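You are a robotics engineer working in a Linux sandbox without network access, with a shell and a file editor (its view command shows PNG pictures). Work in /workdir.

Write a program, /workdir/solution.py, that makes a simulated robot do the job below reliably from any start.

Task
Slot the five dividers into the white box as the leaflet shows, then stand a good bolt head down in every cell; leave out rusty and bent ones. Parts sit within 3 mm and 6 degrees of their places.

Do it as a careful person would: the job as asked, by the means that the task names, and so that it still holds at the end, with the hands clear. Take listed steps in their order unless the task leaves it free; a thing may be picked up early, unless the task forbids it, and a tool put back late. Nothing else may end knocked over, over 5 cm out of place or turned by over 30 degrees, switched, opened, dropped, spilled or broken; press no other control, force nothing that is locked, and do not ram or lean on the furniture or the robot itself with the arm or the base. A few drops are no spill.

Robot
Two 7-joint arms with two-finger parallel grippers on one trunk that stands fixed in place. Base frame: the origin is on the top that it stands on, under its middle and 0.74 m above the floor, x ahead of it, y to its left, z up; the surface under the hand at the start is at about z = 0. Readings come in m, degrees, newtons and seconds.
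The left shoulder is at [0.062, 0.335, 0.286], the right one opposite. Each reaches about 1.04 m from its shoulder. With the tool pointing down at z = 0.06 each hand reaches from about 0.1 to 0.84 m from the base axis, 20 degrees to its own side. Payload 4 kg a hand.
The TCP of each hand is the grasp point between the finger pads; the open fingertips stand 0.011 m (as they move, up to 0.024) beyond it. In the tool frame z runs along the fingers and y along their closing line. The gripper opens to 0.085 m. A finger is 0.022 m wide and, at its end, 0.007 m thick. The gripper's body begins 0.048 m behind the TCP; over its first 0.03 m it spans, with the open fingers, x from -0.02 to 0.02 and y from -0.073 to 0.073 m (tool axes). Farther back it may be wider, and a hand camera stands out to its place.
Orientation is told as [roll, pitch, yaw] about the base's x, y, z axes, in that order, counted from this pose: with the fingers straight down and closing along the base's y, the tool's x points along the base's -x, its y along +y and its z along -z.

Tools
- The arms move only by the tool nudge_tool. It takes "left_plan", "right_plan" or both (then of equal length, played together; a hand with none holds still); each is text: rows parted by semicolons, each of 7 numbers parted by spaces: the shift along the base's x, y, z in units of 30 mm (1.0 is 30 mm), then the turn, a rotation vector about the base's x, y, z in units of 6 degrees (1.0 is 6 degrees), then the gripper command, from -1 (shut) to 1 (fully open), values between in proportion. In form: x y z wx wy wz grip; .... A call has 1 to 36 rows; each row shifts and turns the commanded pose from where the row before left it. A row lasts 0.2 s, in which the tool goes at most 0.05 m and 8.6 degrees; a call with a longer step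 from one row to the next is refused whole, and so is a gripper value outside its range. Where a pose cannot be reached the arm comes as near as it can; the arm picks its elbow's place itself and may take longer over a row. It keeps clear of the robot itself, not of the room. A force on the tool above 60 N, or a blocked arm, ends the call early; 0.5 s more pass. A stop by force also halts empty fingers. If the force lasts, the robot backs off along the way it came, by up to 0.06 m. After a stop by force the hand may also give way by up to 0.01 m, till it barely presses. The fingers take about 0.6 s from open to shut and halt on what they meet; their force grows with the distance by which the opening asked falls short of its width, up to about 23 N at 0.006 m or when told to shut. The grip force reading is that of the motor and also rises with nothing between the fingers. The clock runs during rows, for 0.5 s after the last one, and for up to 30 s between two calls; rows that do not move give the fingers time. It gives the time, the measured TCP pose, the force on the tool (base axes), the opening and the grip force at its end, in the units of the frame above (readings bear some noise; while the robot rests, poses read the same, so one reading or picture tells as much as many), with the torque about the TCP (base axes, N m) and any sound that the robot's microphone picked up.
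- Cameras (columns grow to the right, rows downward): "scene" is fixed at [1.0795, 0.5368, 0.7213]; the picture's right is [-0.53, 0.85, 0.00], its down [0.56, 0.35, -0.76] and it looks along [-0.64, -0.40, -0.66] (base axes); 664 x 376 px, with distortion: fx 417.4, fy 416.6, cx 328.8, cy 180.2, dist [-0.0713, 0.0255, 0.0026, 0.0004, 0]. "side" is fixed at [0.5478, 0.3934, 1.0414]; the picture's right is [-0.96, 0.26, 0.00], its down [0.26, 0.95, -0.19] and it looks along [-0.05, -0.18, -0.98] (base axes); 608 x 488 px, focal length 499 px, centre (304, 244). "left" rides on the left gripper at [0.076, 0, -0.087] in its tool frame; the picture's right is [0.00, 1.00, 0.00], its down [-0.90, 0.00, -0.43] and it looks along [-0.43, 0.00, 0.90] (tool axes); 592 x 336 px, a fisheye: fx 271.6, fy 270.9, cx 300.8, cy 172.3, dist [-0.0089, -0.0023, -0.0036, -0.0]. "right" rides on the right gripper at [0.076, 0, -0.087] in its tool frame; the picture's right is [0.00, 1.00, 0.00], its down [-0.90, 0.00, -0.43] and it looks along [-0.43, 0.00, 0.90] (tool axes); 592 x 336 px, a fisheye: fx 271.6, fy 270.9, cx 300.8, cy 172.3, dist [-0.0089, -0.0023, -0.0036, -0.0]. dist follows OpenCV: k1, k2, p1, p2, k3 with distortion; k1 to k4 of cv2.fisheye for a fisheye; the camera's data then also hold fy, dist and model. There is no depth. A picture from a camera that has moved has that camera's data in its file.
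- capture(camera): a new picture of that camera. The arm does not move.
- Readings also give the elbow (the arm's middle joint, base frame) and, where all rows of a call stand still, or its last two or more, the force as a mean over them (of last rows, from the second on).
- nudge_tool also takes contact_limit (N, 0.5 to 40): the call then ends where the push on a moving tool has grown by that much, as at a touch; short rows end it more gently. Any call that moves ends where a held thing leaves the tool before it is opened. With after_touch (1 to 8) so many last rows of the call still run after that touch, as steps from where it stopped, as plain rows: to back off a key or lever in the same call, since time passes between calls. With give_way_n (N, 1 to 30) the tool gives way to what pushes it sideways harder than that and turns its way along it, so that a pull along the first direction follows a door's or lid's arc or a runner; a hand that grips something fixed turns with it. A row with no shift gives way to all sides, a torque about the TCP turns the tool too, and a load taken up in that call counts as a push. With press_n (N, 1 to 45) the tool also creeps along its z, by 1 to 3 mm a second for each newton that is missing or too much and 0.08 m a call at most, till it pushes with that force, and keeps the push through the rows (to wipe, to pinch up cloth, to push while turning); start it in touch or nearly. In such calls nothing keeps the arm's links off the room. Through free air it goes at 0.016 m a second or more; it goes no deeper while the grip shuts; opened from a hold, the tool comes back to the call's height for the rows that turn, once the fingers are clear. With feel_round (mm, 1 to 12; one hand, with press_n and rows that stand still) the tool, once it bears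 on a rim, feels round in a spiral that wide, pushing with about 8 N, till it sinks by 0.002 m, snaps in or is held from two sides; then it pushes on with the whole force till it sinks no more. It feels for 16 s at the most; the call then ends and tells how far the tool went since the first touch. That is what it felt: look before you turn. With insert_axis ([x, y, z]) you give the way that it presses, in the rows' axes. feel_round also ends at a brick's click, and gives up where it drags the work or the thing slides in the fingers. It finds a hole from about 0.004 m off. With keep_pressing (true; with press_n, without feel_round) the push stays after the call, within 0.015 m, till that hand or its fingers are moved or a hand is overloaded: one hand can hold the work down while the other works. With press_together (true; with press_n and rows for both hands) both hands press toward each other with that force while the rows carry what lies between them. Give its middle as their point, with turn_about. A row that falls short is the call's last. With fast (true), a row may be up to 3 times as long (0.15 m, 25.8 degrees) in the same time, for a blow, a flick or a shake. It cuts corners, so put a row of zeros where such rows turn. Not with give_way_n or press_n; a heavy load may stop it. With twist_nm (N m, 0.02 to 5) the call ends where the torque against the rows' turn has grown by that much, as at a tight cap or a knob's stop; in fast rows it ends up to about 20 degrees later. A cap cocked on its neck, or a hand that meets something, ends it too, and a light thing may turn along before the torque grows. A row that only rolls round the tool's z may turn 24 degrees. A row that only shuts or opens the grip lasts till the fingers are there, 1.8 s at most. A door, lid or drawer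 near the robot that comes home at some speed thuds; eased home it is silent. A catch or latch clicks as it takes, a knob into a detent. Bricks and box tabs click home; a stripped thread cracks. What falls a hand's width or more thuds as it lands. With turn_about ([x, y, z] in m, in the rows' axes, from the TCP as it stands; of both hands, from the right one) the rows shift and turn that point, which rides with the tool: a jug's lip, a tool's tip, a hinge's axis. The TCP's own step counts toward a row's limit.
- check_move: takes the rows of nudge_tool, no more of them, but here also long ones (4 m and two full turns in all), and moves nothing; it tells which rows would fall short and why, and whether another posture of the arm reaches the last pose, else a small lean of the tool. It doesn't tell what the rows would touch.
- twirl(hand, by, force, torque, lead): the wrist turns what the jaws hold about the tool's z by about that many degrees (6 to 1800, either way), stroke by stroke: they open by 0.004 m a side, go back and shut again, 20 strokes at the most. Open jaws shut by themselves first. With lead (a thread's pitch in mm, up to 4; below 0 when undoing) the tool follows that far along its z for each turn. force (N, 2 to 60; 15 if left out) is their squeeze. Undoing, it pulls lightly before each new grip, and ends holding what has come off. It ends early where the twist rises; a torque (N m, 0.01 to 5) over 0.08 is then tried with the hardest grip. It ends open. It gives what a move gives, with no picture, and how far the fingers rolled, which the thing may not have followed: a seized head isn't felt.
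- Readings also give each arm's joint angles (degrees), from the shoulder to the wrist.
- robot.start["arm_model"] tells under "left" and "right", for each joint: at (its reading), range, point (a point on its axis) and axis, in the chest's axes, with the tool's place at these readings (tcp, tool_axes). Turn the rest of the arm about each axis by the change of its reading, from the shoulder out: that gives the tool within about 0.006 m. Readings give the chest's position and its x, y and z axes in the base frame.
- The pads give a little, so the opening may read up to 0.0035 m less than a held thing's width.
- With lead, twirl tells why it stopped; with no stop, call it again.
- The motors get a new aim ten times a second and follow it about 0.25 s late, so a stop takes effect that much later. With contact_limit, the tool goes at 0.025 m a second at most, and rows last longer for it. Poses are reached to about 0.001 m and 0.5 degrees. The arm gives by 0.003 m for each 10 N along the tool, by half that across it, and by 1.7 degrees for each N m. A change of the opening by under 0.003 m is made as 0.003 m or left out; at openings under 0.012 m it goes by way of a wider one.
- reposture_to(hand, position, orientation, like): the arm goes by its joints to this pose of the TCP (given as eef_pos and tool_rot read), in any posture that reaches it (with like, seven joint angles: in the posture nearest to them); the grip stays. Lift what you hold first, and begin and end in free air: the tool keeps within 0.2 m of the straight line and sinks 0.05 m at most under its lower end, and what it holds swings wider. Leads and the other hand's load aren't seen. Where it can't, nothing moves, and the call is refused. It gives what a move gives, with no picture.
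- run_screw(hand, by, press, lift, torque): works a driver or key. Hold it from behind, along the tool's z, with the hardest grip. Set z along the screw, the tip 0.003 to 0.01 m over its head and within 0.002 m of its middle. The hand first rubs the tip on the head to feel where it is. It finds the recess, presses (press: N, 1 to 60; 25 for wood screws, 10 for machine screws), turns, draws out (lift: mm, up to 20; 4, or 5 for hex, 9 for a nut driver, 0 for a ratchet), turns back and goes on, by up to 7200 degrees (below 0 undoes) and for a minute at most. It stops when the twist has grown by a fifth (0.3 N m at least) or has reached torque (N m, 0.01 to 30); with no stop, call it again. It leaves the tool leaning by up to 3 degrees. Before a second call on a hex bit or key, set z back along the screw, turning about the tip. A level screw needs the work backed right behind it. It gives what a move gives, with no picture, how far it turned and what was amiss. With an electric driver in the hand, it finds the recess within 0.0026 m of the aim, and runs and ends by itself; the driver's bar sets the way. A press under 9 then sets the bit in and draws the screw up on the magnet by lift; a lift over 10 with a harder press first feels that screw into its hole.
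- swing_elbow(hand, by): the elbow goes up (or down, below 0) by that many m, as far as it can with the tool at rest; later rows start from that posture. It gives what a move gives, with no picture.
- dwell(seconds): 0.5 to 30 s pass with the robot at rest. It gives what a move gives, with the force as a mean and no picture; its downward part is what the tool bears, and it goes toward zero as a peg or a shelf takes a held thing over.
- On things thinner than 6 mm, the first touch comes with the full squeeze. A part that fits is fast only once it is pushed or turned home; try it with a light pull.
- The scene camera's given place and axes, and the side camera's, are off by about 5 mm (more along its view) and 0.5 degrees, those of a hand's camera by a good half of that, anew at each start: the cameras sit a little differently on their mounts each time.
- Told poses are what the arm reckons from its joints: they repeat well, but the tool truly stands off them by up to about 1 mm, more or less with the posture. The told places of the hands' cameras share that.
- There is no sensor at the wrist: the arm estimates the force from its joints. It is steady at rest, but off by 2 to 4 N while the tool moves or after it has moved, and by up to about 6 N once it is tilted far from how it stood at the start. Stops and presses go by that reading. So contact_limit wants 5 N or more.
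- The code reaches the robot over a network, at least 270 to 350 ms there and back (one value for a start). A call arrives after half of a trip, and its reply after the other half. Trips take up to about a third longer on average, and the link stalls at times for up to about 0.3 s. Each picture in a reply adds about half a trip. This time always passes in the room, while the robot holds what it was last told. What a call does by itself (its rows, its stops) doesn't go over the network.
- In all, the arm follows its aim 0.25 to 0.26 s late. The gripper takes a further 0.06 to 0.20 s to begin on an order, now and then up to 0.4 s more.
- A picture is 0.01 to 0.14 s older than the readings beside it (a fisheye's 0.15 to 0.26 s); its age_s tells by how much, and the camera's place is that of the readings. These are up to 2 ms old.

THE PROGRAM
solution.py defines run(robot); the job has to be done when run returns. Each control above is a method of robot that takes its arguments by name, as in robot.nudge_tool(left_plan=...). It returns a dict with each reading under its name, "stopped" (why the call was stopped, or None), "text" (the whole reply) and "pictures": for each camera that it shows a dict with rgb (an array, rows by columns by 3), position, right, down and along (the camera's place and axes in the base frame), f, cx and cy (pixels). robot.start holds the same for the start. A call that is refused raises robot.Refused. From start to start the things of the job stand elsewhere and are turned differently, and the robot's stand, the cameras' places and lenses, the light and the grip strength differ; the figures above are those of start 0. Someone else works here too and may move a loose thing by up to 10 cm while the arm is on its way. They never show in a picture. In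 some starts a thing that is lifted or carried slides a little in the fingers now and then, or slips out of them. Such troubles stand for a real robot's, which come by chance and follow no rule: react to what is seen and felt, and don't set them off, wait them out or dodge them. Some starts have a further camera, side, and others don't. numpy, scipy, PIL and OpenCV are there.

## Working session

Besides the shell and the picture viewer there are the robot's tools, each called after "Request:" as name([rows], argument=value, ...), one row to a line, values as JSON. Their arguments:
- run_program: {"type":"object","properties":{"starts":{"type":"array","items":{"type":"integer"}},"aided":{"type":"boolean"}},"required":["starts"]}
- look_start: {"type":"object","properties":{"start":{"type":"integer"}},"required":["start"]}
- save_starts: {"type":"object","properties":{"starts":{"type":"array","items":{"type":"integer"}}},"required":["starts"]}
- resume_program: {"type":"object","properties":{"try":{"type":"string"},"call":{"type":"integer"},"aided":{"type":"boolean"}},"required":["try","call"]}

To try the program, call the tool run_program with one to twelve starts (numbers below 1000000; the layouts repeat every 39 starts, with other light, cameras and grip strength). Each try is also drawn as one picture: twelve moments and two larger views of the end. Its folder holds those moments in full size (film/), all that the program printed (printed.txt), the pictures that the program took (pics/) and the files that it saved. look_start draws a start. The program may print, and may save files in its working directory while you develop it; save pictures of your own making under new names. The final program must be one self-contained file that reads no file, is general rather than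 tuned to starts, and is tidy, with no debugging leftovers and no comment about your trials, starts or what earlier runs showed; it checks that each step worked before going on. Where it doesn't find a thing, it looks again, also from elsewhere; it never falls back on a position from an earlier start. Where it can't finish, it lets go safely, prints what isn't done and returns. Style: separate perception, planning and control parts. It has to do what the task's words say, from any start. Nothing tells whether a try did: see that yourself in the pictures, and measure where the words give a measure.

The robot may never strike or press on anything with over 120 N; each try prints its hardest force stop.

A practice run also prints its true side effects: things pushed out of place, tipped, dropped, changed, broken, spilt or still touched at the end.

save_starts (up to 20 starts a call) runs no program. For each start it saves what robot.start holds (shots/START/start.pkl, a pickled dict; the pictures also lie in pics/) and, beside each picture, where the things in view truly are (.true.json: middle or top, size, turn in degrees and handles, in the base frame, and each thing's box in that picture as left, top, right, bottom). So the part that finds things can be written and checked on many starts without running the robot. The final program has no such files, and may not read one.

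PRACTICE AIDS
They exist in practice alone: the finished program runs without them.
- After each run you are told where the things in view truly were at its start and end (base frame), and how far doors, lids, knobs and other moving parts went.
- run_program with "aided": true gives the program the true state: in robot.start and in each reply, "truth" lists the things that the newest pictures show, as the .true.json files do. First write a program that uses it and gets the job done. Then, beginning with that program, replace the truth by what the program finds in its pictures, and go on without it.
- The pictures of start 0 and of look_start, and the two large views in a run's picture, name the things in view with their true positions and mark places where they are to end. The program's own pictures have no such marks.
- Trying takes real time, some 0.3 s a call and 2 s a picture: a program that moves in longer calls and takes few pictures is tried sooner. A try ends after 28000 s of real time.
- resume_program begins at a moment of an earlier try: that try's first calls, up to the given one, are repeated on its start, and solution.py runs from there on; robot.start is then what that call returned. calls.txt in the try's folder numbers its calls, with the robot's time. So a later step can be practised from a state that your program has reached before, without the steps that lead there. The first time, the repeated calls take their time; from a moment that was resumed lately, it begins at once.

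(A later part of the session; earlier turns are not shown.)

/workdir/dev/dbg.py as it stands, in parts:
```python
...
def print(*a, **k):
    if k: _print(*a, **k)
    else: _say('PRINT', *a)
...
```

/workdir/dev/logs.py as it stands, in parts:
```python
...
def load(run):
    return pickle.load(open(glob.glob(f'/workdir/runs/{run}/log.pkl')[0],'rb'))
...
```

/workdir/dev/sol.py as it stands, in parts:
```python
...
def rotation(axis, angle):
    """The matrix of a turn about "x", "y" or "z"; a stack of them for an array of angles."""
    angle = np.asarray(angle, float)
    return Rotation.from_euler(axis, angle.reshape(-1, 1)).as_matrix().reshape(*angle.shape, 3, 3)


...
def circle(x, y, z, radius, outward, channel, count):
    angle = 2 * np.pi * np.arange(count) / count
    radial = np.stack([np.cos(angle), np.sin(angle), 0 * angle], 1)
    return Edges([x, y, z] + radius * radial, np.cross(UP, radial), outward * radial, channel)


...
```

View /workdir/view/end028_film.png

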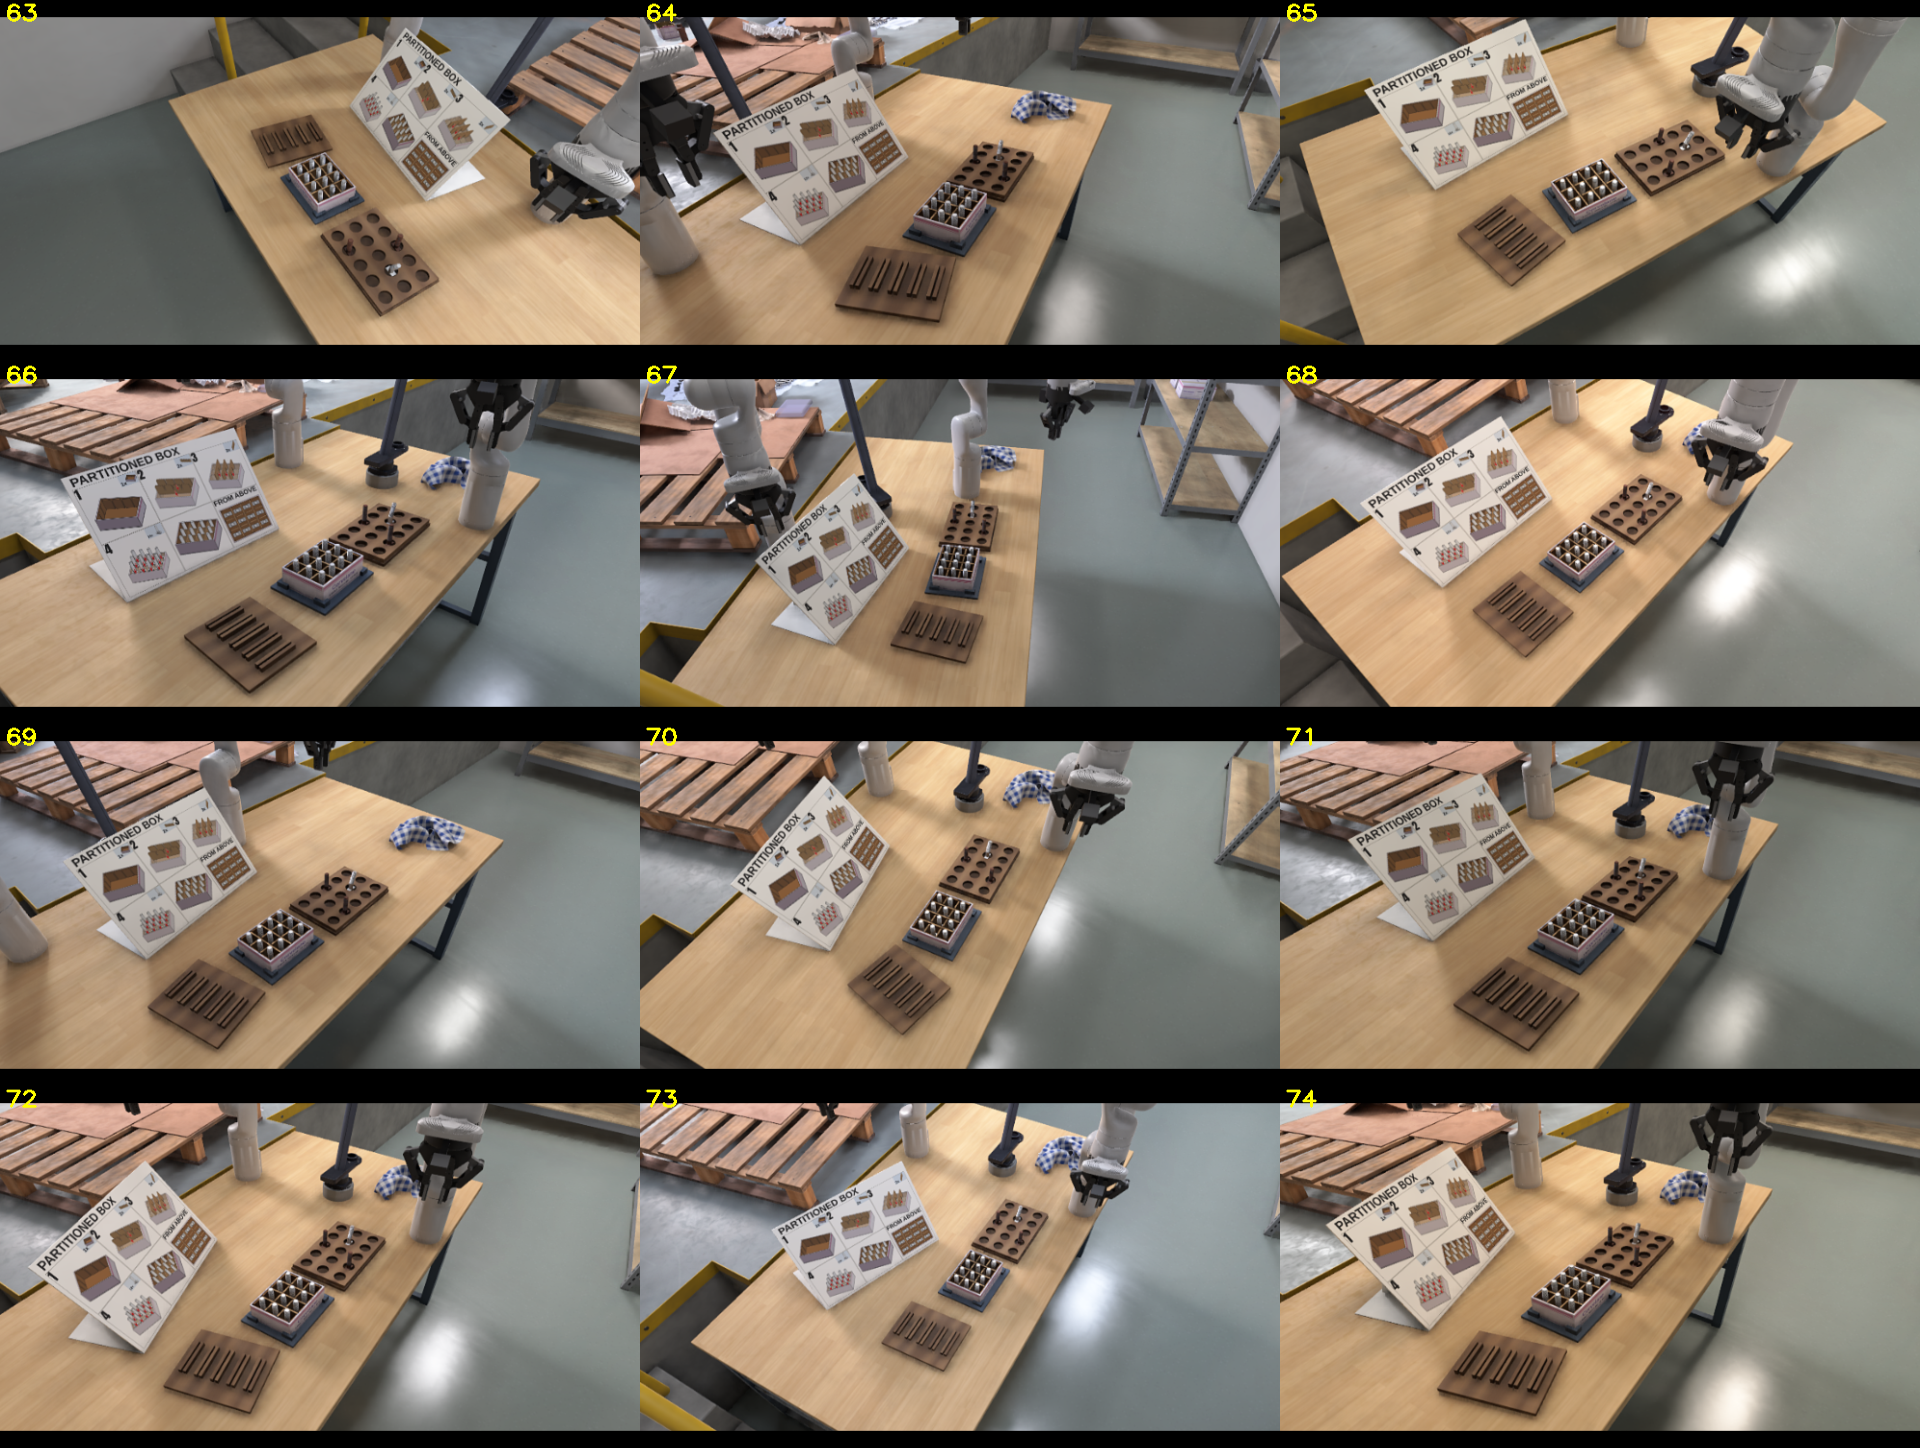

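```bash
cd /workdir/dev; cat > t102.py <<'E'
import numpy as np,glob,json,cv2
import sol as S
# x y (mm) and turn from the run_program reply: 3 short, 2 long, 11 bolts
D={63:"521 -58 0 521 -26 0 521 7 0 537 -26 90 504 -26 90 554 -76 91 553 -43 90 553 -10 90 487 -75 90 487 -43 90 519 -42 90 488 23 89 554 23 90 519 -75 90 488 -9 89 521 -10 90",
64:"520 26 -180 520 59 0 521 -8 0 537 25 90 504 25 90 487 42 90 519 41 91 520 75 90 552 75 90 486 -24 91 521 -23 -90 552 -24 90 552 41 90 520 10 89 487 8 91 487 75 91",
65:"559 171 90 526 171 90 493 171 90 526 187 180 526 154 180 574 203 179 575 171 179 477 170 180 510 137 180 510 203 -179 543 171 179 477 203 180 477 137 180 510 171 180 543 137 179 576 138 179",
66:"558 169 90 526 170 90 492 170 90 525 186 180 525 154 180 574 203 179 575 171 179 475 169 180 508 137 180 508 203 180 541 170 180 476 203 180 475 136 179 508 170 -179 542 137 180 575 137 179",
67:"421 32 -136 397 55 -135 444 8 -135 409 20 135 432 43 135 433 66 134 456 43 135 386 66 134 431 -27 135 409 43 134 409 -4 134 410 90 134 456 -3 135 386 20 135 432 20 135 363 43 135",
68:"558 170 90 525 170 90 493 170 90 525 187 180 525 153 180 575 203 179 574 170 180 475 169 180 509 137 180 509 203 179 542 171 180 476 204 180 476 137 180 509 171 179 542 138 -179 575 137 180",
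69:"520 41 0 520 108 180 520 75 180 504 75 90 537 75 90 487 91 89 520 91 90 520 124 90 553 124 90 487 58 90 519 58 90 553 25 90 553 91 90 487 24 90 520 25 89 487 123 90",
70:"559 170 90 526 169 90 493 170 90 526 186 180 526 153 180 575 204 180 575 170 179 476 168 -179 510 136 180 509 203 180 542 170 180 476 203 180 477 137 180 509 171 180 542 137 180 575 137 179",
71:"558 170 91 525 170 90 492 170 91 525 187 180 525 153 -179 476 137 -179 542 204 180 509 137 180 542 136 -179 574 171 180 575 137 180 541 171 -179 476 170 -179 476 204 180 509 170 -179 508 203 -179",
72:"559 170 90 526 170 90 493 170 90 526 187 180 526 154 180 575 203 180 476 137 180 476 169 180 542 135 180 575 170 179 576 136 180 543 170 -179 509 136 -179 476 203 179 509 171 -179 508 203 180",
73:"559 170 90 526 170 90 493 170 90 526 187 180 526 154 180 575 203 180 575 170 179 477 169 180 509 137 180 509 204 180 543 170 179 476 204 180 476 136 180 510 171 179 542 137 179 575 137 -179",
74:"559 169 90 525 169 90 493 169 90 526 185 180 525 153 180 575 203 179 574 169 180 476 169 180 509 136 -179 509 203 179 542 169 180 476 202 180 476 136 -179 510 170 180 542 136 180 575 137 179"}
tiles=[]
for s,t in D.items():
    a=np.array(t.split(),float).reshape(-1,3); c=a[:5,:2].mean(0); yaw=a[3,2]; R=S.rotation('z',np.radians(yaw))[:2,:2]
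    q=(a[:,:2]-c)@R
    G=[np.array([(x,0) for x in(-33,0,33)]),np.array([(0,-16.5),(0,16.5)]),np.array([(x,y) for x in(-49.5,-16.5,16.5,49.5) for y in(-33,0,33)])]
    worst=0;used=[]
    for k,p in enumerate(q):
        g=G[0 if k<3 else 1 if k<5 else 2]; d=np.linalg.norm(g-p,axis=1); worst=max(worst,d.min()); used.append((0 if k<3 else 1 if k<5 else 2,d.argmin()))
    turn=np.abs((a[:,2]-yaw-np.r_[[90]*3,[0]*13]+90)%180-90).max()
    free=[i for i in range(12) if (2,i) not in used]
    print(s,'worst mm %.1f'%worst,'turn',turn,'distinct',len(set(used)),'unlisted cell',G[2][free])
    P=np.r_[(c+R@G[2][free[0]])/1e3,0.06]
    for f in sorted(glob.glob(f'/workdir/runs/028_start{s}/pics/*.json'))[::-1]:
        j=json.load(open(f))
        if 'scene' in f or 'side' in f: continue
        v=np.array([j['right'],j['down'],j['along']])@(P-j['position']); r=np.hypot(*v[:2]); th=np.arctan2(r,v[2])
        u=np.array([j['cx'],j['cy']])+j['f']*th*v[:2]/r
        if 45<u[0]<545 and 40<u[1]<200 and np.linalg.norm(v)<0.22: break
    im=cv2.imread(f[:-5]+'.png'); im=cv2.getRectSubPix(im,(120,120),tuple(u)); im=cv2.resize(im,None,fx=3,fy=3,interpolation=cv2.INTER_CUBIC)
    cv2.circle(im,(180,180),85,(0,255,255),1); cv2.putText(im,f'{s} {f.split("/")[-1][:-5]}',(5,20),0,0.6,(0,255,255),2); tiles.append(im)
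cv2.imwrite('/workdir/view/end028_12th.png',np.vstack([np.hstack(tiles[i:i+4]) for i in(0,4,8)]))
E
python t102.py
```

```text
63 worst mm 1.8 turn 1.0 distinct 16 unlisted cell [[49.5  0. ]]
64 worst mm 1.7 turn 1.0 distinct 16 unlisted cell [[-16.5 -33. ]]
65 worst mm 1.7 turn 1.0 distinct 16 unlisted cell [[-16.5 -33. ]]
66 worst mm 1.2 turn 1.0 distinct 16 unlisted cell [[-16.5 -33. ]]
67 worst mm 1.3 turn 1.0 distinct 16 unlisted cell [[-49.5 -33. ]]
68 worst mm 1.2 turn 1.0 distinct 16 unlisted cell [[-16.5 -33. ]]
69 worst mm 1.3 turn 1.0 distinct 16 unlisted cell [[-16.5 -33. ]]
70 worst mm 1.7 turn 1.0 distinct 16 unlisted cell [[-16.5 -33. ]]
71 worst mm 1.1 turn 1.0 distinct 16 unlisted cell [[-49.5 -33. ]]
72 worst mm 2.3 turn 1.0 distinct 16 unlisted cell [[-16.5 -33. ]]
73 worst mm 1.3 turn 1.0 distinct 16 unlisted cell [[-16.5 -33. ]]
74 worst mm 1.3 turn 1.0 distinct 16 unlisted cell [[-16.5 -33. ]]
```

View /workdir/view/end028_12th.png

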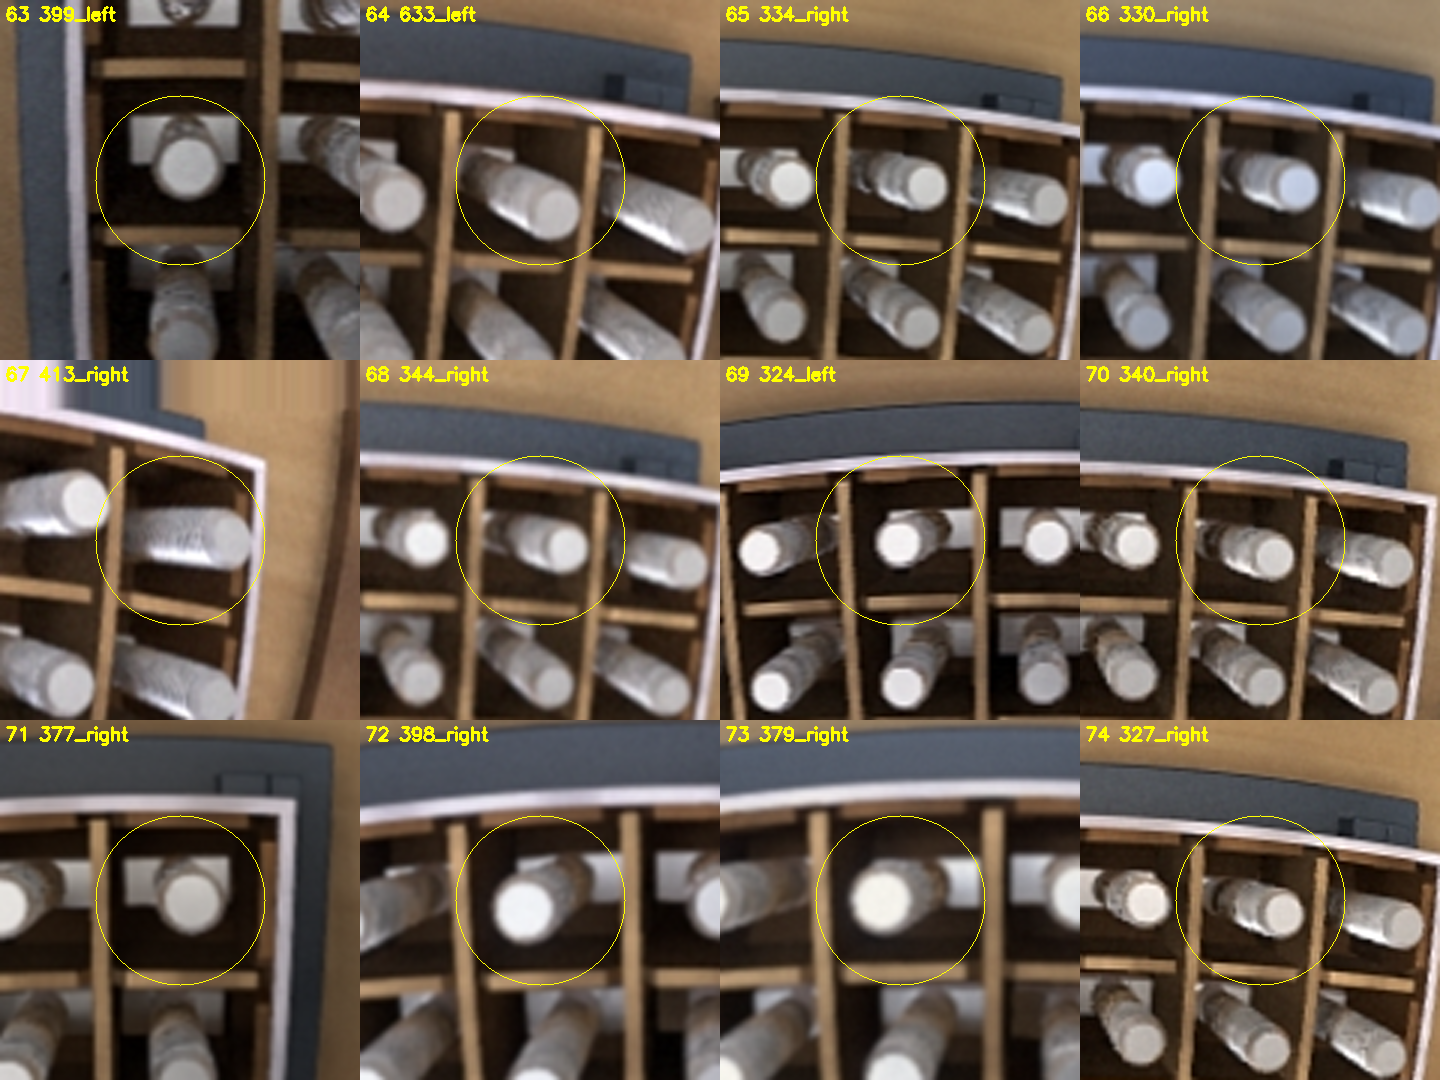

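Request:
run_program(starts=[75,77,79,81,83,85,87,89,91,93,96,99])

```text
start 75: the program ran to its end; ended at 559 s after 295 calls; force stops 0; side effects: none; picture: runs/029_start75/film.png
truly, at the start (base frame, m): short divider middle [0.747, 0.247, 0.036], turned 178.0 degrees; short divider middle [0.746, 0.211, 0.036], turned 178.0 degrees; short divider middle [0.745, 0.175, 0.036], turned 178.0 degrees; long divider middle [0.744, 0.139, 0.036], turned 178.0 degrees; long divider middle [0.743, 0.103, 0.036], turned 178.0 degrees; bright long bolt middle [0.372, 0.22, 0.046], turned 169.0 degrees; bright long bolt middle [0.28, 0.22, 0.046], turned 162.0 degrees; bright long bolt middle [0.234, 0.22, 0.046], turned 170.0 degrees; bright long bolt middle [0.188, 0.22, 0.046], turned -168.0 degrees; bright long bolt middle [0.372, 0.17, 0.046], turned 167.0 degrees; bright long bolt middle [0.326, 0.17, 0.046], turned -170.0 degrees; bright long bolt middle [0.28, 0.17, 0.046], turned 169.0 degrees; bright long bolt middle [0.188, 0.17, 0.046], turned -179.0 degrees; bright long bolt middle [0.372, 0.12, 0.046], turned -161.0 degrees; bright long bolt middle [0.326, 0.12, 0.046], turned 155.0 degrees; bright long bolt middle [0.234, 0.12, 0.046], turned 161.0 degrees
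truly, at the end (base frame, m): short divider middle [0.559, 0.17, 0.038], turned 90.0 degrees; short divider middle [0.526, 0.17, 0.038], turned 90.0 degrees; short divider middle [0.493, 0.17, 0.038], turned 90.0 degrees; long divider middle [0.526, 0.186, 0.038], turned 180.0 degrees; long divider middle [0.526, 0.153, 0.038], turned 180.0 degrees; bright long bolt middle [0.574, 0.202, 0.048], turned 179.0 degrees; bright long bolt middle [0.575, 0.17, 0.048], turned 180.0 degrees; bright long bolt middle [0.477, 0.169, 0.048], turned 180.0 degrees; bright long bolt middle [0.509, 0.137, 0.048], turned -180.0 degrees; bright long bolt middle [0.509, 0.204, 0.048], turned -179.0 degrees; bright long bolt middle [0.542, 0.17, 0.048], turned 180.0 degrees; bright long bolt middle [0.477, 0.204, 0.048], turned 179.0 degrees; bright long bolt middle [0.476, 0.136, 0.048], turned 179.0 degrees; bright long bolt middle [0.509, 0.171, 0.048], turned -180.0 degrees; bright long bolt middle [0.542, 0.137, 0.048], turned -180.0 degrees; bright long bolt middle [0.574, 0.137, 0.048], turned 180.0 degrees
All five dividers and twelve bolts are in place.

start 77: the program ran to its end; ended at 667 s after 369 calls; force stops 0; side effects: none; picture: runs/029_start77/film.png
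truly, at the start (base frame, m): short divider middle [0.753, 0.236, 0.036], turned 178.0 degrees; short divider middle [0.752, 0.2, 0.036], turned 178.0 degrees; short divider middle [0.751, 0.164, 0.036], turned 178.0 degrees; long divider middle [0.749, 0.128, 0.036], turned 178.0 degrees; long divider middle [0.748, 0.092, 0.036], turned 178.0 degrees; bright long bolt middle [0.372, 0.22, 0.046], turned 169.0 degrees; bright long bolt middle [0.28, 0.22, 0.046], turned 162.0 degrees; bright long bolt middle [0.234, 0.22, 0.046], turned 170.0 degrees; bright long bolt middle [0.188, 0.22, 0.046], turned -168.0 degrees; bright long bolt middle [0.372, 0.17, 0.046], turned 167.0 degrees; bright long bolt middle [0.326, 0.17, 0.046], turned -170.0 degrees; bright long bolt middle [0.28, 0.17, 0.046], turned 169.0 degrees; bright long bolt middle [0.188, 0.17, 0.046], turned -179.0 degrees; bright long bolt middle [0.372, 0.12, 0.046], turned -161.0 degrees; bright long bolt middle [0.326, 0.12, 0.046], turned 155.0 degrees; bright long bolt middle [0.234, 0.12, 0.046], turned 161.0 degrees
truly, at the end (base frame, m): short divider middle [0.492, 0.17, 0.038], turned 90.0 degrees; short divider middle [0.558, 0.17, 0.038], turned 90.0 degrees; short divider middle [0.526, 0.17, 0.038], turned 90.0 degrees; long divider middle [0.526, 0.187, 0.038], turned 180.0 degrees; long divider middle [0.525, 0.154, 0.038], turned 180.0 degrees; bright long bolt middle [0.476, 0.137, 0.048], turned -180.0 degrees; bright long bolt middle [0.542, 0.204, 0.048], turned 179.0 degrees; bright long bolt middle [0.509, 0.137, 0.048], turned 180.0 degrees; bright long bolt middle [0.542, 0.135, 0.048], turned 180.0 degrees; bright long bolt middle [0.575, 0.17, 0.048], turned -180.0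 degrees; bright long bolt middle [0.575, 0.138, 0.048], turned 180.0 degrees; bright long bolt middle [0.542, 0.17, 0.048], turned -179.0 degrees; bright long bolt middle [0.475, 0.169, 0.048], turned 180.0 degrees; bright long bolt middle [0.476, 0.204, 0.048], turned 179.0 degrees; bright long bolt middle [0.51, 0.17, 0.048], turned 179.0 degrees; bright long bolt middle [0.51, 0.204, 0.048], turned -180.0 degrees
Trouble: stopped in row 5 (left hand): the held thing left the tool; the commanded pose is now the measured one
Trouble: stopped in row 6 (left hand): the held thing left the tool; the commanded pose is now the measured one
The bolt at (-16, +0) mm from the box's middle sits badly; setting it again.
All five dividers and twelve bolts are in place.

start 79: the program ran to its end; ended at 552 s after 293 calls; force stops 0; side effects: none; picture: runs/029_start79/film.png
truly, at the start (base frame, m): short divider middle [0.59, -0.181, 0.036], turned 102.0 degrees; short divider middle [0.554, -0.188, 0.036], turned 102.0 degrees; short divider middle [0.519, -0.196, 0.036], turned 102.0 degrees; long divider middle [0.484, -0.203, 0.036], turned 102.0 degrees; long divider middle [0.449, -0.21, 0.036], turned 102.0 degrees; bright long bolt middle [0.57, 0.178, 0.046], turned 79.0 degrees; bright long bolt middle [0.57, 0.27, 0.046], turned 72.0 degrees; bright long bolt middle [0.57, 0.316, 0.046], turned 80.0 degrees; bright long bolt middle [0.57, 0.362, 0.046], turned 102.0 degrees; bright long bolt middle [0.52, 0.178, 0.046], turned 77.0 degrees; bright long bolt middle [0.52, 0.224, 0.046], turned 100.0 degrees; bright long bolt middle [0.52, 0.27, 0.046], turned 79.0 degrees; bright long bolt middle [0.52, 0.362, 0.046], turned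 91.0 degrees; bright long bolt middle [0.47, 0.178, 0.046], turned 109.0 degrees; bright long bolt middle [0.47, 0.224, 0.046], turned 65.0 degrees; bright long bolt middle [0.47, 0.316, 0.046], turned 71.0 degrees
truly, at the end (base frame, m): short divider middle [0.52, -0.008, 0.038], turned 0.0 degrees; short divider middle [0.52, 0.025, 0.038], turned 0.0 degrees; short divider middle [0.52, 0.057, 0.038], turned 0.0 degrees; long divider middle [0.537, 0.025, 0.038], turned 91.0 degrees; long divider middle [0.503, 0.025, 0.038], turned 90.0 degrees; bright long bolt middle [0.487, 0.041, 0.048], turned 90.0 degrees; bright long bolt middle [0.519, 0.041, 0.048], turned 89.0 degrees; bright long bolt middle [0.519, 0.074, 0.048], turned 89.0 degrees; bright long bolt middle [0.553, 0.074, 0.048], turned 90.0 degrees; bright long bolt middle [0.487, 0.008, 0.048], turned 90.0 degrees; bright long bolt middle [0.52, 0.008, 0.048], turned 90.0 degrees; bright long bolt middle [0.553, -0.025, 0.048], turned 90.0 degrees; bright long bolt middle [0.552, 0.041, 0.048], turned 90.0 degrees; bright long bolt middle [0.487, -0.025, 0.048], turned 89.0 degrees; bright long bolt middle [0.519, -0.025, 0.048], turned 90.0 degrees; bright long bolt middle [0.487, 0.074, 0.048], turned 89.0 degrees
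All five dividers and twelve bolts are in place.

start 81: the program ran to its end; ended at 536 s after 290 calls; force stops 0; side effects: none; picture: runs/029_start81/film.png
truly, at the start (base frame, m): short divider middle [0.715, 0.243, 0.036], turned -172.0 degrees; short divider middle [0.72, 0.208, 0.036], turned -172.0 degrees; short divider middle [0.725, 0.172, 0.036], turned -172.0 degrees; long divider middle [0.73, 0.136, 0.036], turned -172.0 degrees; long divider middle [0.735, 0.101, 0.036], turned -172.0 degrees; bright long bolt middle [0.372, 0.22, 0.046], turned 169.0 degrees; bright long bolt middle [0.28, 0.22, 0.046], turned 162.0 degrees; bright long bolt middle [0.234, 0.22, 0.046], turned 170.0 degrees; bright long bolt middle [0.188, 0.22, 0.046], turned -168.0 degrees; bright long bolt middle [0.372, 0.17, 0.046], turned 167.0 degrees; bright long bolt middle [0.326, 0.17, 0.046], turned -170.0 degrees; bright long bolt middle [0.28, 0.17, 0.046], turned 169.0 degrees; bright long bolt middle [0.188, 0.17, 0.046], turned -179.0 degrees; bright long bolt middle [0.372, 0.12, 0.046], turned -161.0 degrees; bright long bolt middle [0.326, 0.12, 0.046], turned 155.0 degrees; bright long bolt middle [0.234, 0.12, 0.046], turned 161.0 degrees
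truly, at the end (base frame, m): short divider middle [0.559, 0.171, 0.038], turned 90.0 degrees; short divider middle [0.526, 0.171, 0.038], turned 90.0 degrees; short divider middle [0.493, 0.171, 0.038], turned 90.0 degrees; long divider middle [0.526, 0.187, 0.038], turned 180.0 degrees; long divider middle [0.526, 0.154, 0.038], turned 180.0 degrees; bright long bolt middle [0.575, 0.203, 0.048], turned 180.0 degrees; bright long bolt middle [0.575, 0.171, 0.048], turned 180.0 degrees; bright long bolt middle [0.476, 0.17, 0.048], turned 179.0 degrees; bright long bolt middle [0.509, 0.137, 0.048], turned 179.0 degrees; bright long bolt middle [0.508, 0.204, 0.048], turned -179.0 degrees; bright long bolt middle [0.542, 0.171, 0.048], turned -180.0 degrees; bright long bolt middle [0.476, 0.204, 0.048], turned 180.0 degrees; bright long bolt middle [0.476, 0.138, 0.048], turned -180.0 degrees; bright long bolt middle [0.508, 0.171, 0.048], turned 179.0 degrees; bright long bolt middle [0.542, 0.138, 0.048], turned 180.0 degrees; bright long bolt middle [0.575, 0.137, 0.048], turned 179.0 degrees
All five dividers and twelve bolts are in place.

start 83: the program ran to its end; ended at 558 s after 300 calls; force stops 0; side effects: none; picture: runs/029_start83/film.png
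truly, at the start (base frame, m): short divider middle [0.724, 0.24, 0.036], turned 179.0 degrees; short divider middle [0.724, 0.204, 0.036], turned 179.0 degrees; short divider middle [0.723, 0.168, 0.036], turned 179.0 degrees; long divider middle [0.722, 0.132, 0.036], turned 179.0 degrees; long divider middle [0.721, 0.096, 0.036], turned 179.0 degrees; bright long bolt middle [0.372, 0.22, 0.046], turned 169.0 degrees; bright long bolt middle [0.28, 0.22, 0.046], turned 162.0 degrees; bright long bolt middle [0.234, 0.22, 0.046], turned 170.0 degrees; bright long bolt middle [0.188, 0.22, 0.046], turned -168.0 degrees; bright long bolt middle [0.372, 0.17, 0.046], turned 167.0 degrees; bright long bolt middle [0.326, 0.17, 0.046], turned -170.0 degrees; bright long bolt middle [0.28, 0.17, 0.046], turned 169.0 degrees; bright long bolt middle [0.188, 0.17, 0.046], turned -179.0 degrees; bright long bolt middle [0.372, 0.12, 0.046], turned -161.0 degrees; bright long bolt middle [0.326, 0.12, 0.046], turned 155.0 degrees; bright long bolt middle [0.234, 0.12, 0.046], turned 161.0 degrees
truly, at the end (base frame, m): short divider middle [0.558, 0.171, 0.038], turned 90.0 degrees; short divider middle [0.526, 0.171, 0.038], turned 90.0 degrees; short divider middle [0.493, 0.171, 0.038], turned 90.0 degrees; long divider middle [0.525, 0.187, 0.038], turned 180.0 degrees; long divider middle [0.525, 0.154, 0.038], turned 180.0 degrees; bright long bolt middle [0.575, 0.204, 0.048], turned 179.0 degrees; bright long bolt middle [0.575, 0.171, 0.048], turned 180.0 degrees; bright long bolt middle [0.477, 0.169, 0.048], turned -180.0 degrees; bright long bolt middle [0.509, 0.138, 0.048], turned 179.0 degrees; bright long bolt middle [0.508, 0.203, 0.048], turned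 179.0 degrees; bright long bolt middle [0.542, 0.171, 0.048], turned -180.0 degrees; bright long bolt middle [0.476, 0.204, 0.048], turned 179.0 degrees; bright long bolt middle [0.476, 0.136, 0.048], turned 179.0 degrees; bright long bolt middle [0.509, 0.172, 0.048], turned 180.0 degrees; bright long bolt middle [0.542, 0.138, 0.048], turned -179.0 degrees; bright long bolt middle [0.575, 0.138, 0.048], turned 180.0 degrees
All five dividers and twelve bolts are in place.

start 85: the program ran to its end; ended at 601 s after 313 calls; force stops 0; side effects: none; picture: runs/029_start85/film.png
truly, at the start (base frame, m): short divider middle [0.595, -0.219, 0.036], turned 72.0 degrees; short divider middle [0.561, -0.208, 0.036], turned 72.0 degrees; short divider middle [0.527, -0.197, 0.036], turned 72.0 degrees; long divider middle [0.493, -0.186, 0.036], turned 72.0 degrees; long divider middle [0.458, -0.174, 0.036], turned 72.0 degrees; bright long bolt middle [0.57, 0.178, 0.046], turned 79.0 degrees; bright long bolt middle [0.57, 0.27, 0.046], turned 72.0 degrees; bright long bolt middle [0.57, 0.316, 0.046], turned 80.0 degrees; bright long bolt middle [0.57, 0.362, 0.046], turned 102.0 degrees; bright long bolt middle [0.52, 0.178, 0.046], turned 77.0 degrees; bright long bolt middle [0.52, 0.224, 0.046], turned 100.0 degrees; bright long bolt middle [0.52, 0.27, 0.046], turned 79.0 degrees; bright long bolt middle [0.52, 0.362, 0.046], turned 91.0 degrees; bright long bolt middle [0.47, 0.178, 0.046], turned 109.0 degrees; bright long bolt middle [0.47, 0.224, 0.046], turned 65.0 degrees; bright long bolt middle [0.47, 0.316, 0.046], turned 71.0 degrees
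truly, at the end (base frame, m): short divider middle [0.521, 0.057, 0.038], turned 0.0 degrees; short divider middle [0.52, -0.008, 0.038], turned 0.0 degrees; short divider middle [0.52, 0.024, 0.038], turned 0.0 degrees; long divider middle [0.537, 0.024, 0.038], turned 90.0 degrees; long divider middle [0.504, 0.025, 0.038], turned 90.0 degrees; bright long bolt middle [0.487, 0.041, 0.048], turned 90.0 degrees; bright long bolt middle [0.52, 0.041, 0.048], turned 90.0 degrees; bright long bolt middle [0.52, 0.073, 0.048], turned 90.0 degrees; bright long bolt middle [0.553, 0.074, 0.048], turned 90.0 degrees; bright long bolt middle [0.487, 0.008, 0.048], turned 90.0 degrees; bright long bolt middle [0.519, 0.008, 0.048], turned 90.0 degrees; bright long bolt middle [0.554, -0.025, 0.048], turned 90.0 degrees; bright long bolt middle [0.552, 0.041, 0.048], turned 90.0 degrees; bright long bolt middle [0.487, -0.026, 0.048], turned 90.0 degrees; bright long bolt middle [0.52, -0.025, 0.048], turned 89.0 degrees; bright long bolt middle [0.487, 0.074, 0.048], turned 90.0 degrees
Trouble: stopped in row 5 (right hand): the held thing left the tool; the commanded pose is now the measured one
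All five dividers and twelve bolts are in place.

start 87: the program ran to its end; ended at 570 s after 308 calls; force stops 0; side effects: none; picture: runs/029_start87/film.png
truly, at the start (base frame, m): short divider middle [0.73, 0.242, 0.036], turned 180.0 degrees; short divider middle [0.73, 0.206, 0.036], turned 180.0 degrees; short divider middle [0.73, 0.17, 0.036], turned 180.0 degrees; long divider middle [0.73, 0.134, 0.036], turned 180.0 degrees; long divider middle [0.73, 0.098, 0.036], turned 180.0 degrees; bright long bolt middle [0.372, 0.22, 0.046], turned 169.0 degrees; bright long bolt middle [0.28, 0.22, 0.046], turned 162.0 degrees; bright long bolt middle [0.234, 0.22, 0.046], turned 170.0 degrees; bright long bolt middle [0.188, 0.22, 0.046], turned -168.0 degrees; bright long bolt middle [0.372, 0.17, 0.046], turned 167.0 degrees; bright long bolt middle [0.326, 0.17, 0.046], turned -170.0 degrees; bright long bolt middle [0.28, 0.17, 0.046], turned 169.0 degrees; bright long bolt middle [0.188, 0.17, 0.046], turned -179.0 degrees; bright long bolt middle [0.372, 0.12, 0.046], turned -161.0 degrees; bright long bolt middle [0.326, 0.12, 0.046], turned 155.0 degrees; bright long bolt middle [0.234, 0.12, 0.046], turned 161.0 degrees
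truly, at the end (base frame, m): short divider middle [0.559, 0.171, 0.038], turned 90.0 degrees; short divider middle [0.525, 0.171, 0.038], turned 90.0 degrees; short divider middle [0.492, 0.171, 0.038], turned 90.0 degrees; long divider middle [0.526, 0.187, 0.038], turned 180.0 degrees; long divider middle [0.526, 0.154, 0.038], turned 180.0 degrees; bright long bolt middle [0.575, 0.203, 0.048], turned 179.0 degrees; bright long bolt middle [0.575, 0.171, 0.048], turned 180.0 degrees; bright long bolt middle [0.476, 0.17, 0.048], turned 179.0 degrees; bright long bolt middle [0.509, 0.137, 0.048], turned 179.0 degrees; bright long bolt middle [0.508, 0.204, 0.048], turned 179.0 degrees; bright long bolt middle [0.575, 0.138, 0.048], turned 180.0 degrees; bright long bolt middle [0.476, 0.204, 0.048], turned -179.0 degrees; bright long bolt middle [0.476, 0.137, 0.048], turned -180.0 degrees; bright long bolt middle [0.509, 0.171, 0.048], turned -179.0 degrees; bright long bolt middle [0.542, 0.138, 0.048], turned -180.0 degrees; bright long bolt middle [0.543, 0.171, 0.048], turned -180.0 degrees
Looking again for the rack.
All five dividers and twelve bolts are in place.

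start 89: the program ran to its end; ended at 606 s after 320 calls; force stops 0; side effects: none; picture: runs/029_start89/film.png
truly, at the start (base frame, m): short divider middle [0.615, -0.051, 0.036], turned 139.0 degrees; short divider middle [0.591, -0.078, 0.036], turned 139.0 degrees; short divider middle [0.568, -0.106, 0.036], turned 139.0 degrees; long divider middle [0.545, -0.133, 0.036], turned 139.0 degrees; long divider middle [0.521, -0.16, 0.036], turned 139.0 degrees; bright long bolt middle [0.348, 0.175, 0.046], turned 124.0 degrees; bright long bolt middle [0.283, 0.24, 0.046], turned 117.0 degrees; bright long bolt middle [0.25, 0.273, 0.046], turned 125.0 degrees; bright long bolt middle [0.218, 0.305, 0.046], turned 147.0 degrees; bright long bolt middle [0.313, 0.14, 0.046], turned 122.0 degrees; bright long bolt middle [0.28, 0.173, 0.046], turned 145.0 degrees; bright long bolt middle [0.247, 0.205, 0.046], turned 124.0 degrees; bright long bolt middle [0.182, 0.27, 0.046], turned 136.0 degrees; bright long bolt middle [0.277, 0.105, 0.046], turned 154.0 degrees; bright long bolt middle [0.245, 0.137, 0.046], turned 110.0 degrees; bright long bolt middle [0.18, 0.202, 0.046], turned 116.0 degrees
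truly, at the end (base frame, m): short divider middle [0.397, 0.055, 0.038], turned -134.0 degrees; short divider middle [0.444, 0.009, 0.038], turned -135.0 degrees; short divider middle [0.42, 0.032, 0.038], turned -135.0 degrees; long divider middle [0.432, 0.044, 0.038], turned 135.0 degrees; long divider middle [0.408, 0.02, 0.038], turned 135.0 degrees; bright long bolt middle [0.479, 0.02, 0.048], turned 135.0 degrees; bright long bolt middle [0.409, 0.091, 0.048], turned 135.0 degrees; bright long bolt middle [0.385, 0.021, 0.048], turned 135.0 degrees; bright long bolt middle [0.431, 0.021, 0.048], turned 135.0 degrees; bright long bolt middle [0.455, 0.043, 0.048], turned 135.0 degrees; bright long bolt middle [0.432, 0.067, 0.048], turned 135.0 degrees; bright long bolt middle [0.409, 0.045, 0.048], turned 135.0 degrees; bright long bolt middle [0.361, 0.042, 0.048], turned 135.0 degrees; bright long bolt middle [0.454, -0.003, 0.048], turned -45.0 degrees; bright long bolt middle [0.385, 0.067, 0.048], turned -44.0 degrees; bright long bolt middle [0.409, -0.002, 0.048], turned 135.0 degrees
The bolt at (+16, +33) mm from the box's middle sits badly; setting it again.
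All five dividers and twelve bolts are in place.

start 91: the program ran to its end; ended at 558 s after 304 calls; force stops 0; side effects: none; picture: runs/029_start91/film.png
truly, at the start (base frame, m): short divider middle [0.732, 0.24, 0.036], turned 175.0 degrees; short divider middle [0.729, 0.204, 0.036], turned 175.0 degrees; short divider middle [0.726, 0.168, 0.036], turned 175.0 degrees; long divider middle [0.723, 0.132, 0.036], turned 175.0 degrees; long divider middle [0.719, 0.096, 0.036], turned 175.0 degrees; bright long bolt middle [0.372, 0.22, 0.046], turned 169.0 degrees; bright long bolt middle [0.28, 0.22, 0.046], turned 162.0 degrees; bright long bolt middle [0.234, 0.22, 0.046], turned 170.0 degrees; bright long bolt middle [0.188, 0.22, 0.046], turned -168.0 degrees; bright long bolt middle [0.372, 0.17, 0.046], turned 167.0 degrees; bright long bolt middle [0.326, 0.17, 0.046], turned -170.0 degrees; bright long bolt middle [0.28, 0.17, 0.046], turned 169.0 degrees; bright long bolt middle [0.188, 0.17, 0.046], turned -179.0 degrees; bright long bolt middle [0.372, 0.12, 0.046], turned -161.0 degrees; bright long bolt middle [0.326, 0.12, 0.046], turned 155.0 degrees; bright long bolt middle [0.234, 0.12, 0.046], turned 161.0 degrees
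truly, at the end (base frame, m): short divider middle [0.559, 0.169, 0.038], turned 90.0 degrees; short divider middle [0.525, 0.169, 0.038], turned 90.0 degrees; short divider middle [0.493, 0.169, 0.038], turned 90.0 degrees; long divider middle [0.525, 0.186, 0.038], turned -180.0 degrees; long divider middle [0.526, 0.153, 0.038], turned -180.0 degrees; bright long bolt middle [0.575, 0.203, 0.048], turned 180.0 degrees; bright long bolt middle [0.575, 0.17, 0.048], turned 180.0 degrees; bright long bolt middle [0.476, 0.169, 0.048], turned -180.0 degrees; bright long bolt middle [0.508, 0.136, 0.048], turned 179.0 degrees; bright long bolt middle [0.51, 0.203, 0.048], turned -180.0 degrees; bright long bolt middle [0.575, 0.136, 0.048], turned -179.0 degrees; bright long bolt middle [0.476, 0.202, 0.048], turned 180.0 degrees; bright long bolt middle [0.477, 0.137, 0.048], turned 180.0 degrees; bright long bolt middle [0.509, 0.169, 0.048], turned 180.0 degrees; bright long bolt middle [0.543, 0.137, 0.048], turned -179.0 degrees; bright long bolt middle [0.542, 0.17, 0.048], turned 180.0 degrees
All five dividers and twelve bolts are in place.

start 93: the program ran to its end; ended at 568 s after 303 calls; force stops 0; side effects: none; picture: runs/029_start93/film.png
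truly, at the start (base frame, m): short divider middle [0.727, 0.224, 0.036], turned 180.0 degrees; short divider middle [0.727, 0.188, 0.036], turned 180.0 degrees; short divider middle [0.727, 0.152, 0.036], turned 180.0 degrees; long divider middle [0.727, 0.116, 0.036], turned 180.0 degrees; long divider middle [0.727, 0.08, 0.036], turned 180.0 degrees; bright long bolt middle [0.372, 0.22, 0.046], turned 169.0 degrees; bright long bolt middle [0.28, 0.22, 0.046], turned 162.0 degrees; bright long bolt middle [0.234, 0.22, 0.046], turned 170.0 degrees; bright long bolt middle [0.188, 0.22, 0.046], turned -168.0 degrees; bright long bolt middle [0.372, 0.17, 0.046], turned 167.0 degrees; bright long bolt middle [0.326, 0.17, 0.046], turned -170.0 degrees; bright long bolt middle [0.28, 0.17, 0.046], turned 169.0 degrees; bright long bolt middle [0.188, 0.17, 0.046], turned -179.0 degrees; bright long bolt middle [0.372, 0.12, 0.046], turned -161.0 degrees; bright long bolt middle [0.326, 0.12, 0.046], turned 155.0 degrees; bright long bolt middle [0.234, 0.12, 0.046], turned 161.0 degrees
truly, at the end (base frame, m): short divider middle [0.557, 0.17, 0.038], turned 90.0 degrees; short divider middle [0.525, 0.17, 0.038], turned 90.0 degrees; short divider middle [0.492, 0.17, 0.038], turned 90.0 degrees; long divider middle [0.525, 0.187, 0.038], turned -180.0 degrees; long divider middle [0.525, 0.154, 0.038], turned -180.0 degrees; bright long bolt middle [0.574, 0.205, 0.048], turned -178.0 degrees; bright long bolt middle [0.574, 0.17, 0.048], turned -180.0 degrees; bright long bolt middle [0.475, 0.171, 0.048], turned 179.0 degrees; bright long bolt middle [0.508, 0.137, 0.048], turned 180.0 degrees; bright long bolt middle [0.509, 0.203, 0.048], turned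 -180.0 degrees; bright long bolt middle [0.541, 0.17, 0.048], turned -180.0 degrees; bright long bolt middle [0.476, 0.204, 0.048], turned -179.0 degrees; bright long bolt middle [0.475, 0.137, 0.048], turned 179.0 degrees; bright long bolt middle [0.509, 0.17, 0.048], turned -179.0 degrees; bright long bolt middle [0.542, 0.138, 0.048], turned -180.0 degrees; bright long bolt middle [0.574, 0.137, 0.048], turned -180.0 degrees
Looking again for the tray.
All five dividers and twelve bolts are in place.

start 96: the program ran to its end; ended at 713 s after 373 calls; force stops 0; side effects: none; picture: runs/029_start96/film.png
truly, at the start (base frame, m): short divider middle [0.753, 0.238, 0.036], turned 176.0 degrees; short divider middle [0.751, 0.202, 0.036], turned 176.0 degrees; short divider middle [0.748, 0.166, 0.036], turned 176.0 degrees; long divider middle [0.746, 0.13, 0.036], turned 176.0 degrees; long divider middle [0.744, 0.094, 0.036], turned 176.0 degrees; bright long bolt middle [0.372, 0.22, 0.046], turned 169.0 degrees; bright long bolt middle [0.28, 0.22, 0.046], turned 162.0 degrees; bright long bolt middle [0.234, 0.22, 0.046], turned 170.0 degrees; bright long bolt middle [0.188, 0.22, 0.046], turned -168.0 degrees; bright long bolt middle [0.372, 0.17, 0.046], turned 167.0 degrees; bright long bolt middle [0.326, 0.17, 0.046], turned -170.0 degrees; bright long bolt middle [0.28, 0.17, 0.046], turned 169.0 degrees; bright long bolt middle [0.188, 0.17, 0.046], turned -179.0 degrees; bright long bolt middle [0.372, 0.12, 0.046], turned -161.0 degrees; bright long bolt middle [0.326, 0.12, 0.046], turned 155.0 degrees; bright long bolt middle [0.234, 0.12, 0.046], turned 161.0 degrees
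truly, at the end (base frame, m): short divider middle [0.558, 0.169, 0.038], turned 90.0 degrees; short divider middle [0.492, 0.169, 0.038], turned 90.0 degrees; short divider middle [0.525, 0.169, 0.038], turned 90.0 degrees; long divider middle [0.525, 0.186, 0.038], turned 180.0 degrees; long divider middle [0.525, 0.153, 0.038], turned 180.0 degrees; bright long bolt middle [0.575, 0.203, 0.048], turned -178.0 degrees; bright long bolt middle [0.575, 0.17, 0.048], turned 179.0 degrees; bright long bolt middle [0.509, 0.136, 0.048], turned 179.0 degrees; bright long bolt middle [0.541, 0.137, 0.048], turned -180.0 degrees; bright long bolt middle [0.475, 0.136, 0.048], turned 180.0 degrees; bright long bolt middle [0.574, 0.136, 0.048], turned -179.0 degrees; bright long bolt middle [0.475, 0.169, 0.048], turned 180.0 degrees; bright long bolt middle [0.509, 0.168, 0.048], turned 179.0 degrees; bright long bolt middle [0.541, 0.17, 0.048], turned -180.0 degrees; bright long bolt middle [0.476, 0.204, 0.048], turned -179.0 degrees; bright long bolt middle [0.509, 0.204, 0.048], turned 180.0 degrees
Trouble: stopped in row 4 (left hand): the held thing left the tool; the commanded pose is now the measured one
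Trouble: a part is no longer where it was in the rack
Trouble: stopped in row 6 (left hand): the held thing left the tool; the commanded pose is now the measured one
Trouble: stopped in row 4 (left hand): the held thing left the tool; the commanded pose is now the measured one
All five dividers and twelve bolts are in place.

start 99: the program ran to its end; ended at 525 s after 277 calls; force stops 0; side effects: none; picture: runs/029_start99/film.png
truly, at the start (base frame, m): short divider middle [0.517, -0.144, 0.036], turned 82.0 degrees; short divider middle [0.482, -0.139, 0.036], turned 82.0 degrees; short divider middle [0.446, -0.134, 0.036], turned 82.0 degrees; long divider middle [0.41, -0.128, 0.036], turned 82.0 degrees; long divider middle [0.375, -0.123, 0.036], turned 82.0 degrees; bright long bolt middle [0.52, 0.228, 0.046], turned 79.0 degrees; bright long bolt middle [0.52, 0.32, 0.046], turned 72.0 degrees; bright long bolt middle [0.52, 0.366, 0.046], turned 80.0 degrees; bright long bolt middle [0.52, 0.412, 0.046], turned 102.0 degrees; bright long bolt middle [0.47, 0.228, 0.046], turned 77.0 degrees; bright long bolt middle [0.47, 0.274, 0.046], turned 100.0 degrees; bright long bolt middle [0.47, 0.32, 0.046], turned 79.0 degrees; bright long bolt middle [0.47, 0.412, 0.046], turned 91.0 degrees; bright long bolt middle [0.42, 0.228, 0.046], turned 109.0 degrees; bright long bolt middle [0.42, 0.274, 0.046], turned 65.0 degrees; bright long bolt middle [0.42, 0.366, 0.046], turned 71.0 degrees
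truly, at the end (base frame, m): short divider middle [0.47, 0.075, 0.038], turned -179.0 degrees; short divider middle [0.471, 0.042, 0.038], turned -180.0 degrees; short divider middle [0.47, 0.108, 0.038], turned -180.0 degrees; long divider middle [0.454, 0.075, 0.038], turned 91.0 degrees; long divider middle [0.486, 0.075, 0.038], turned 91.0 degrees; bright long bolt middle [0.47, 0.059, 0.048], turned 91.0 degrees; bright long bolt middle [0.503, 0.058, 0.048], turned 90.0 degrees; bright long bolt middle [0.502, 0.091, 0.048], turned 91.0 degrees; bright long bolt middle [0.502, 0.124, 0.048], turned 90.0 degrees; bright long bolt middle [0.437, 0.058, 0.048], turned 90.0 degrees; bright long bolt middle [0.437, 0.092, 0.048], turned 90.0 degrees; bright long bolt middle [0.504, 0.026, 0.048], turned 90.0 degrees; bright long bolt middle [0.469, 0.124, 0.048], turned 90.0 degrees; bright long bolt middle [0.436, 0.026, 0.048], turned 90.0 degrees; bright long bolt middle [0.47, 0.025, 0.048], turned 90.0 degrees; bright long bolt middle [0.47, 0.091, 0.048], turned 90.0 degrees
All five dividers and twelve bolts are in place.
```

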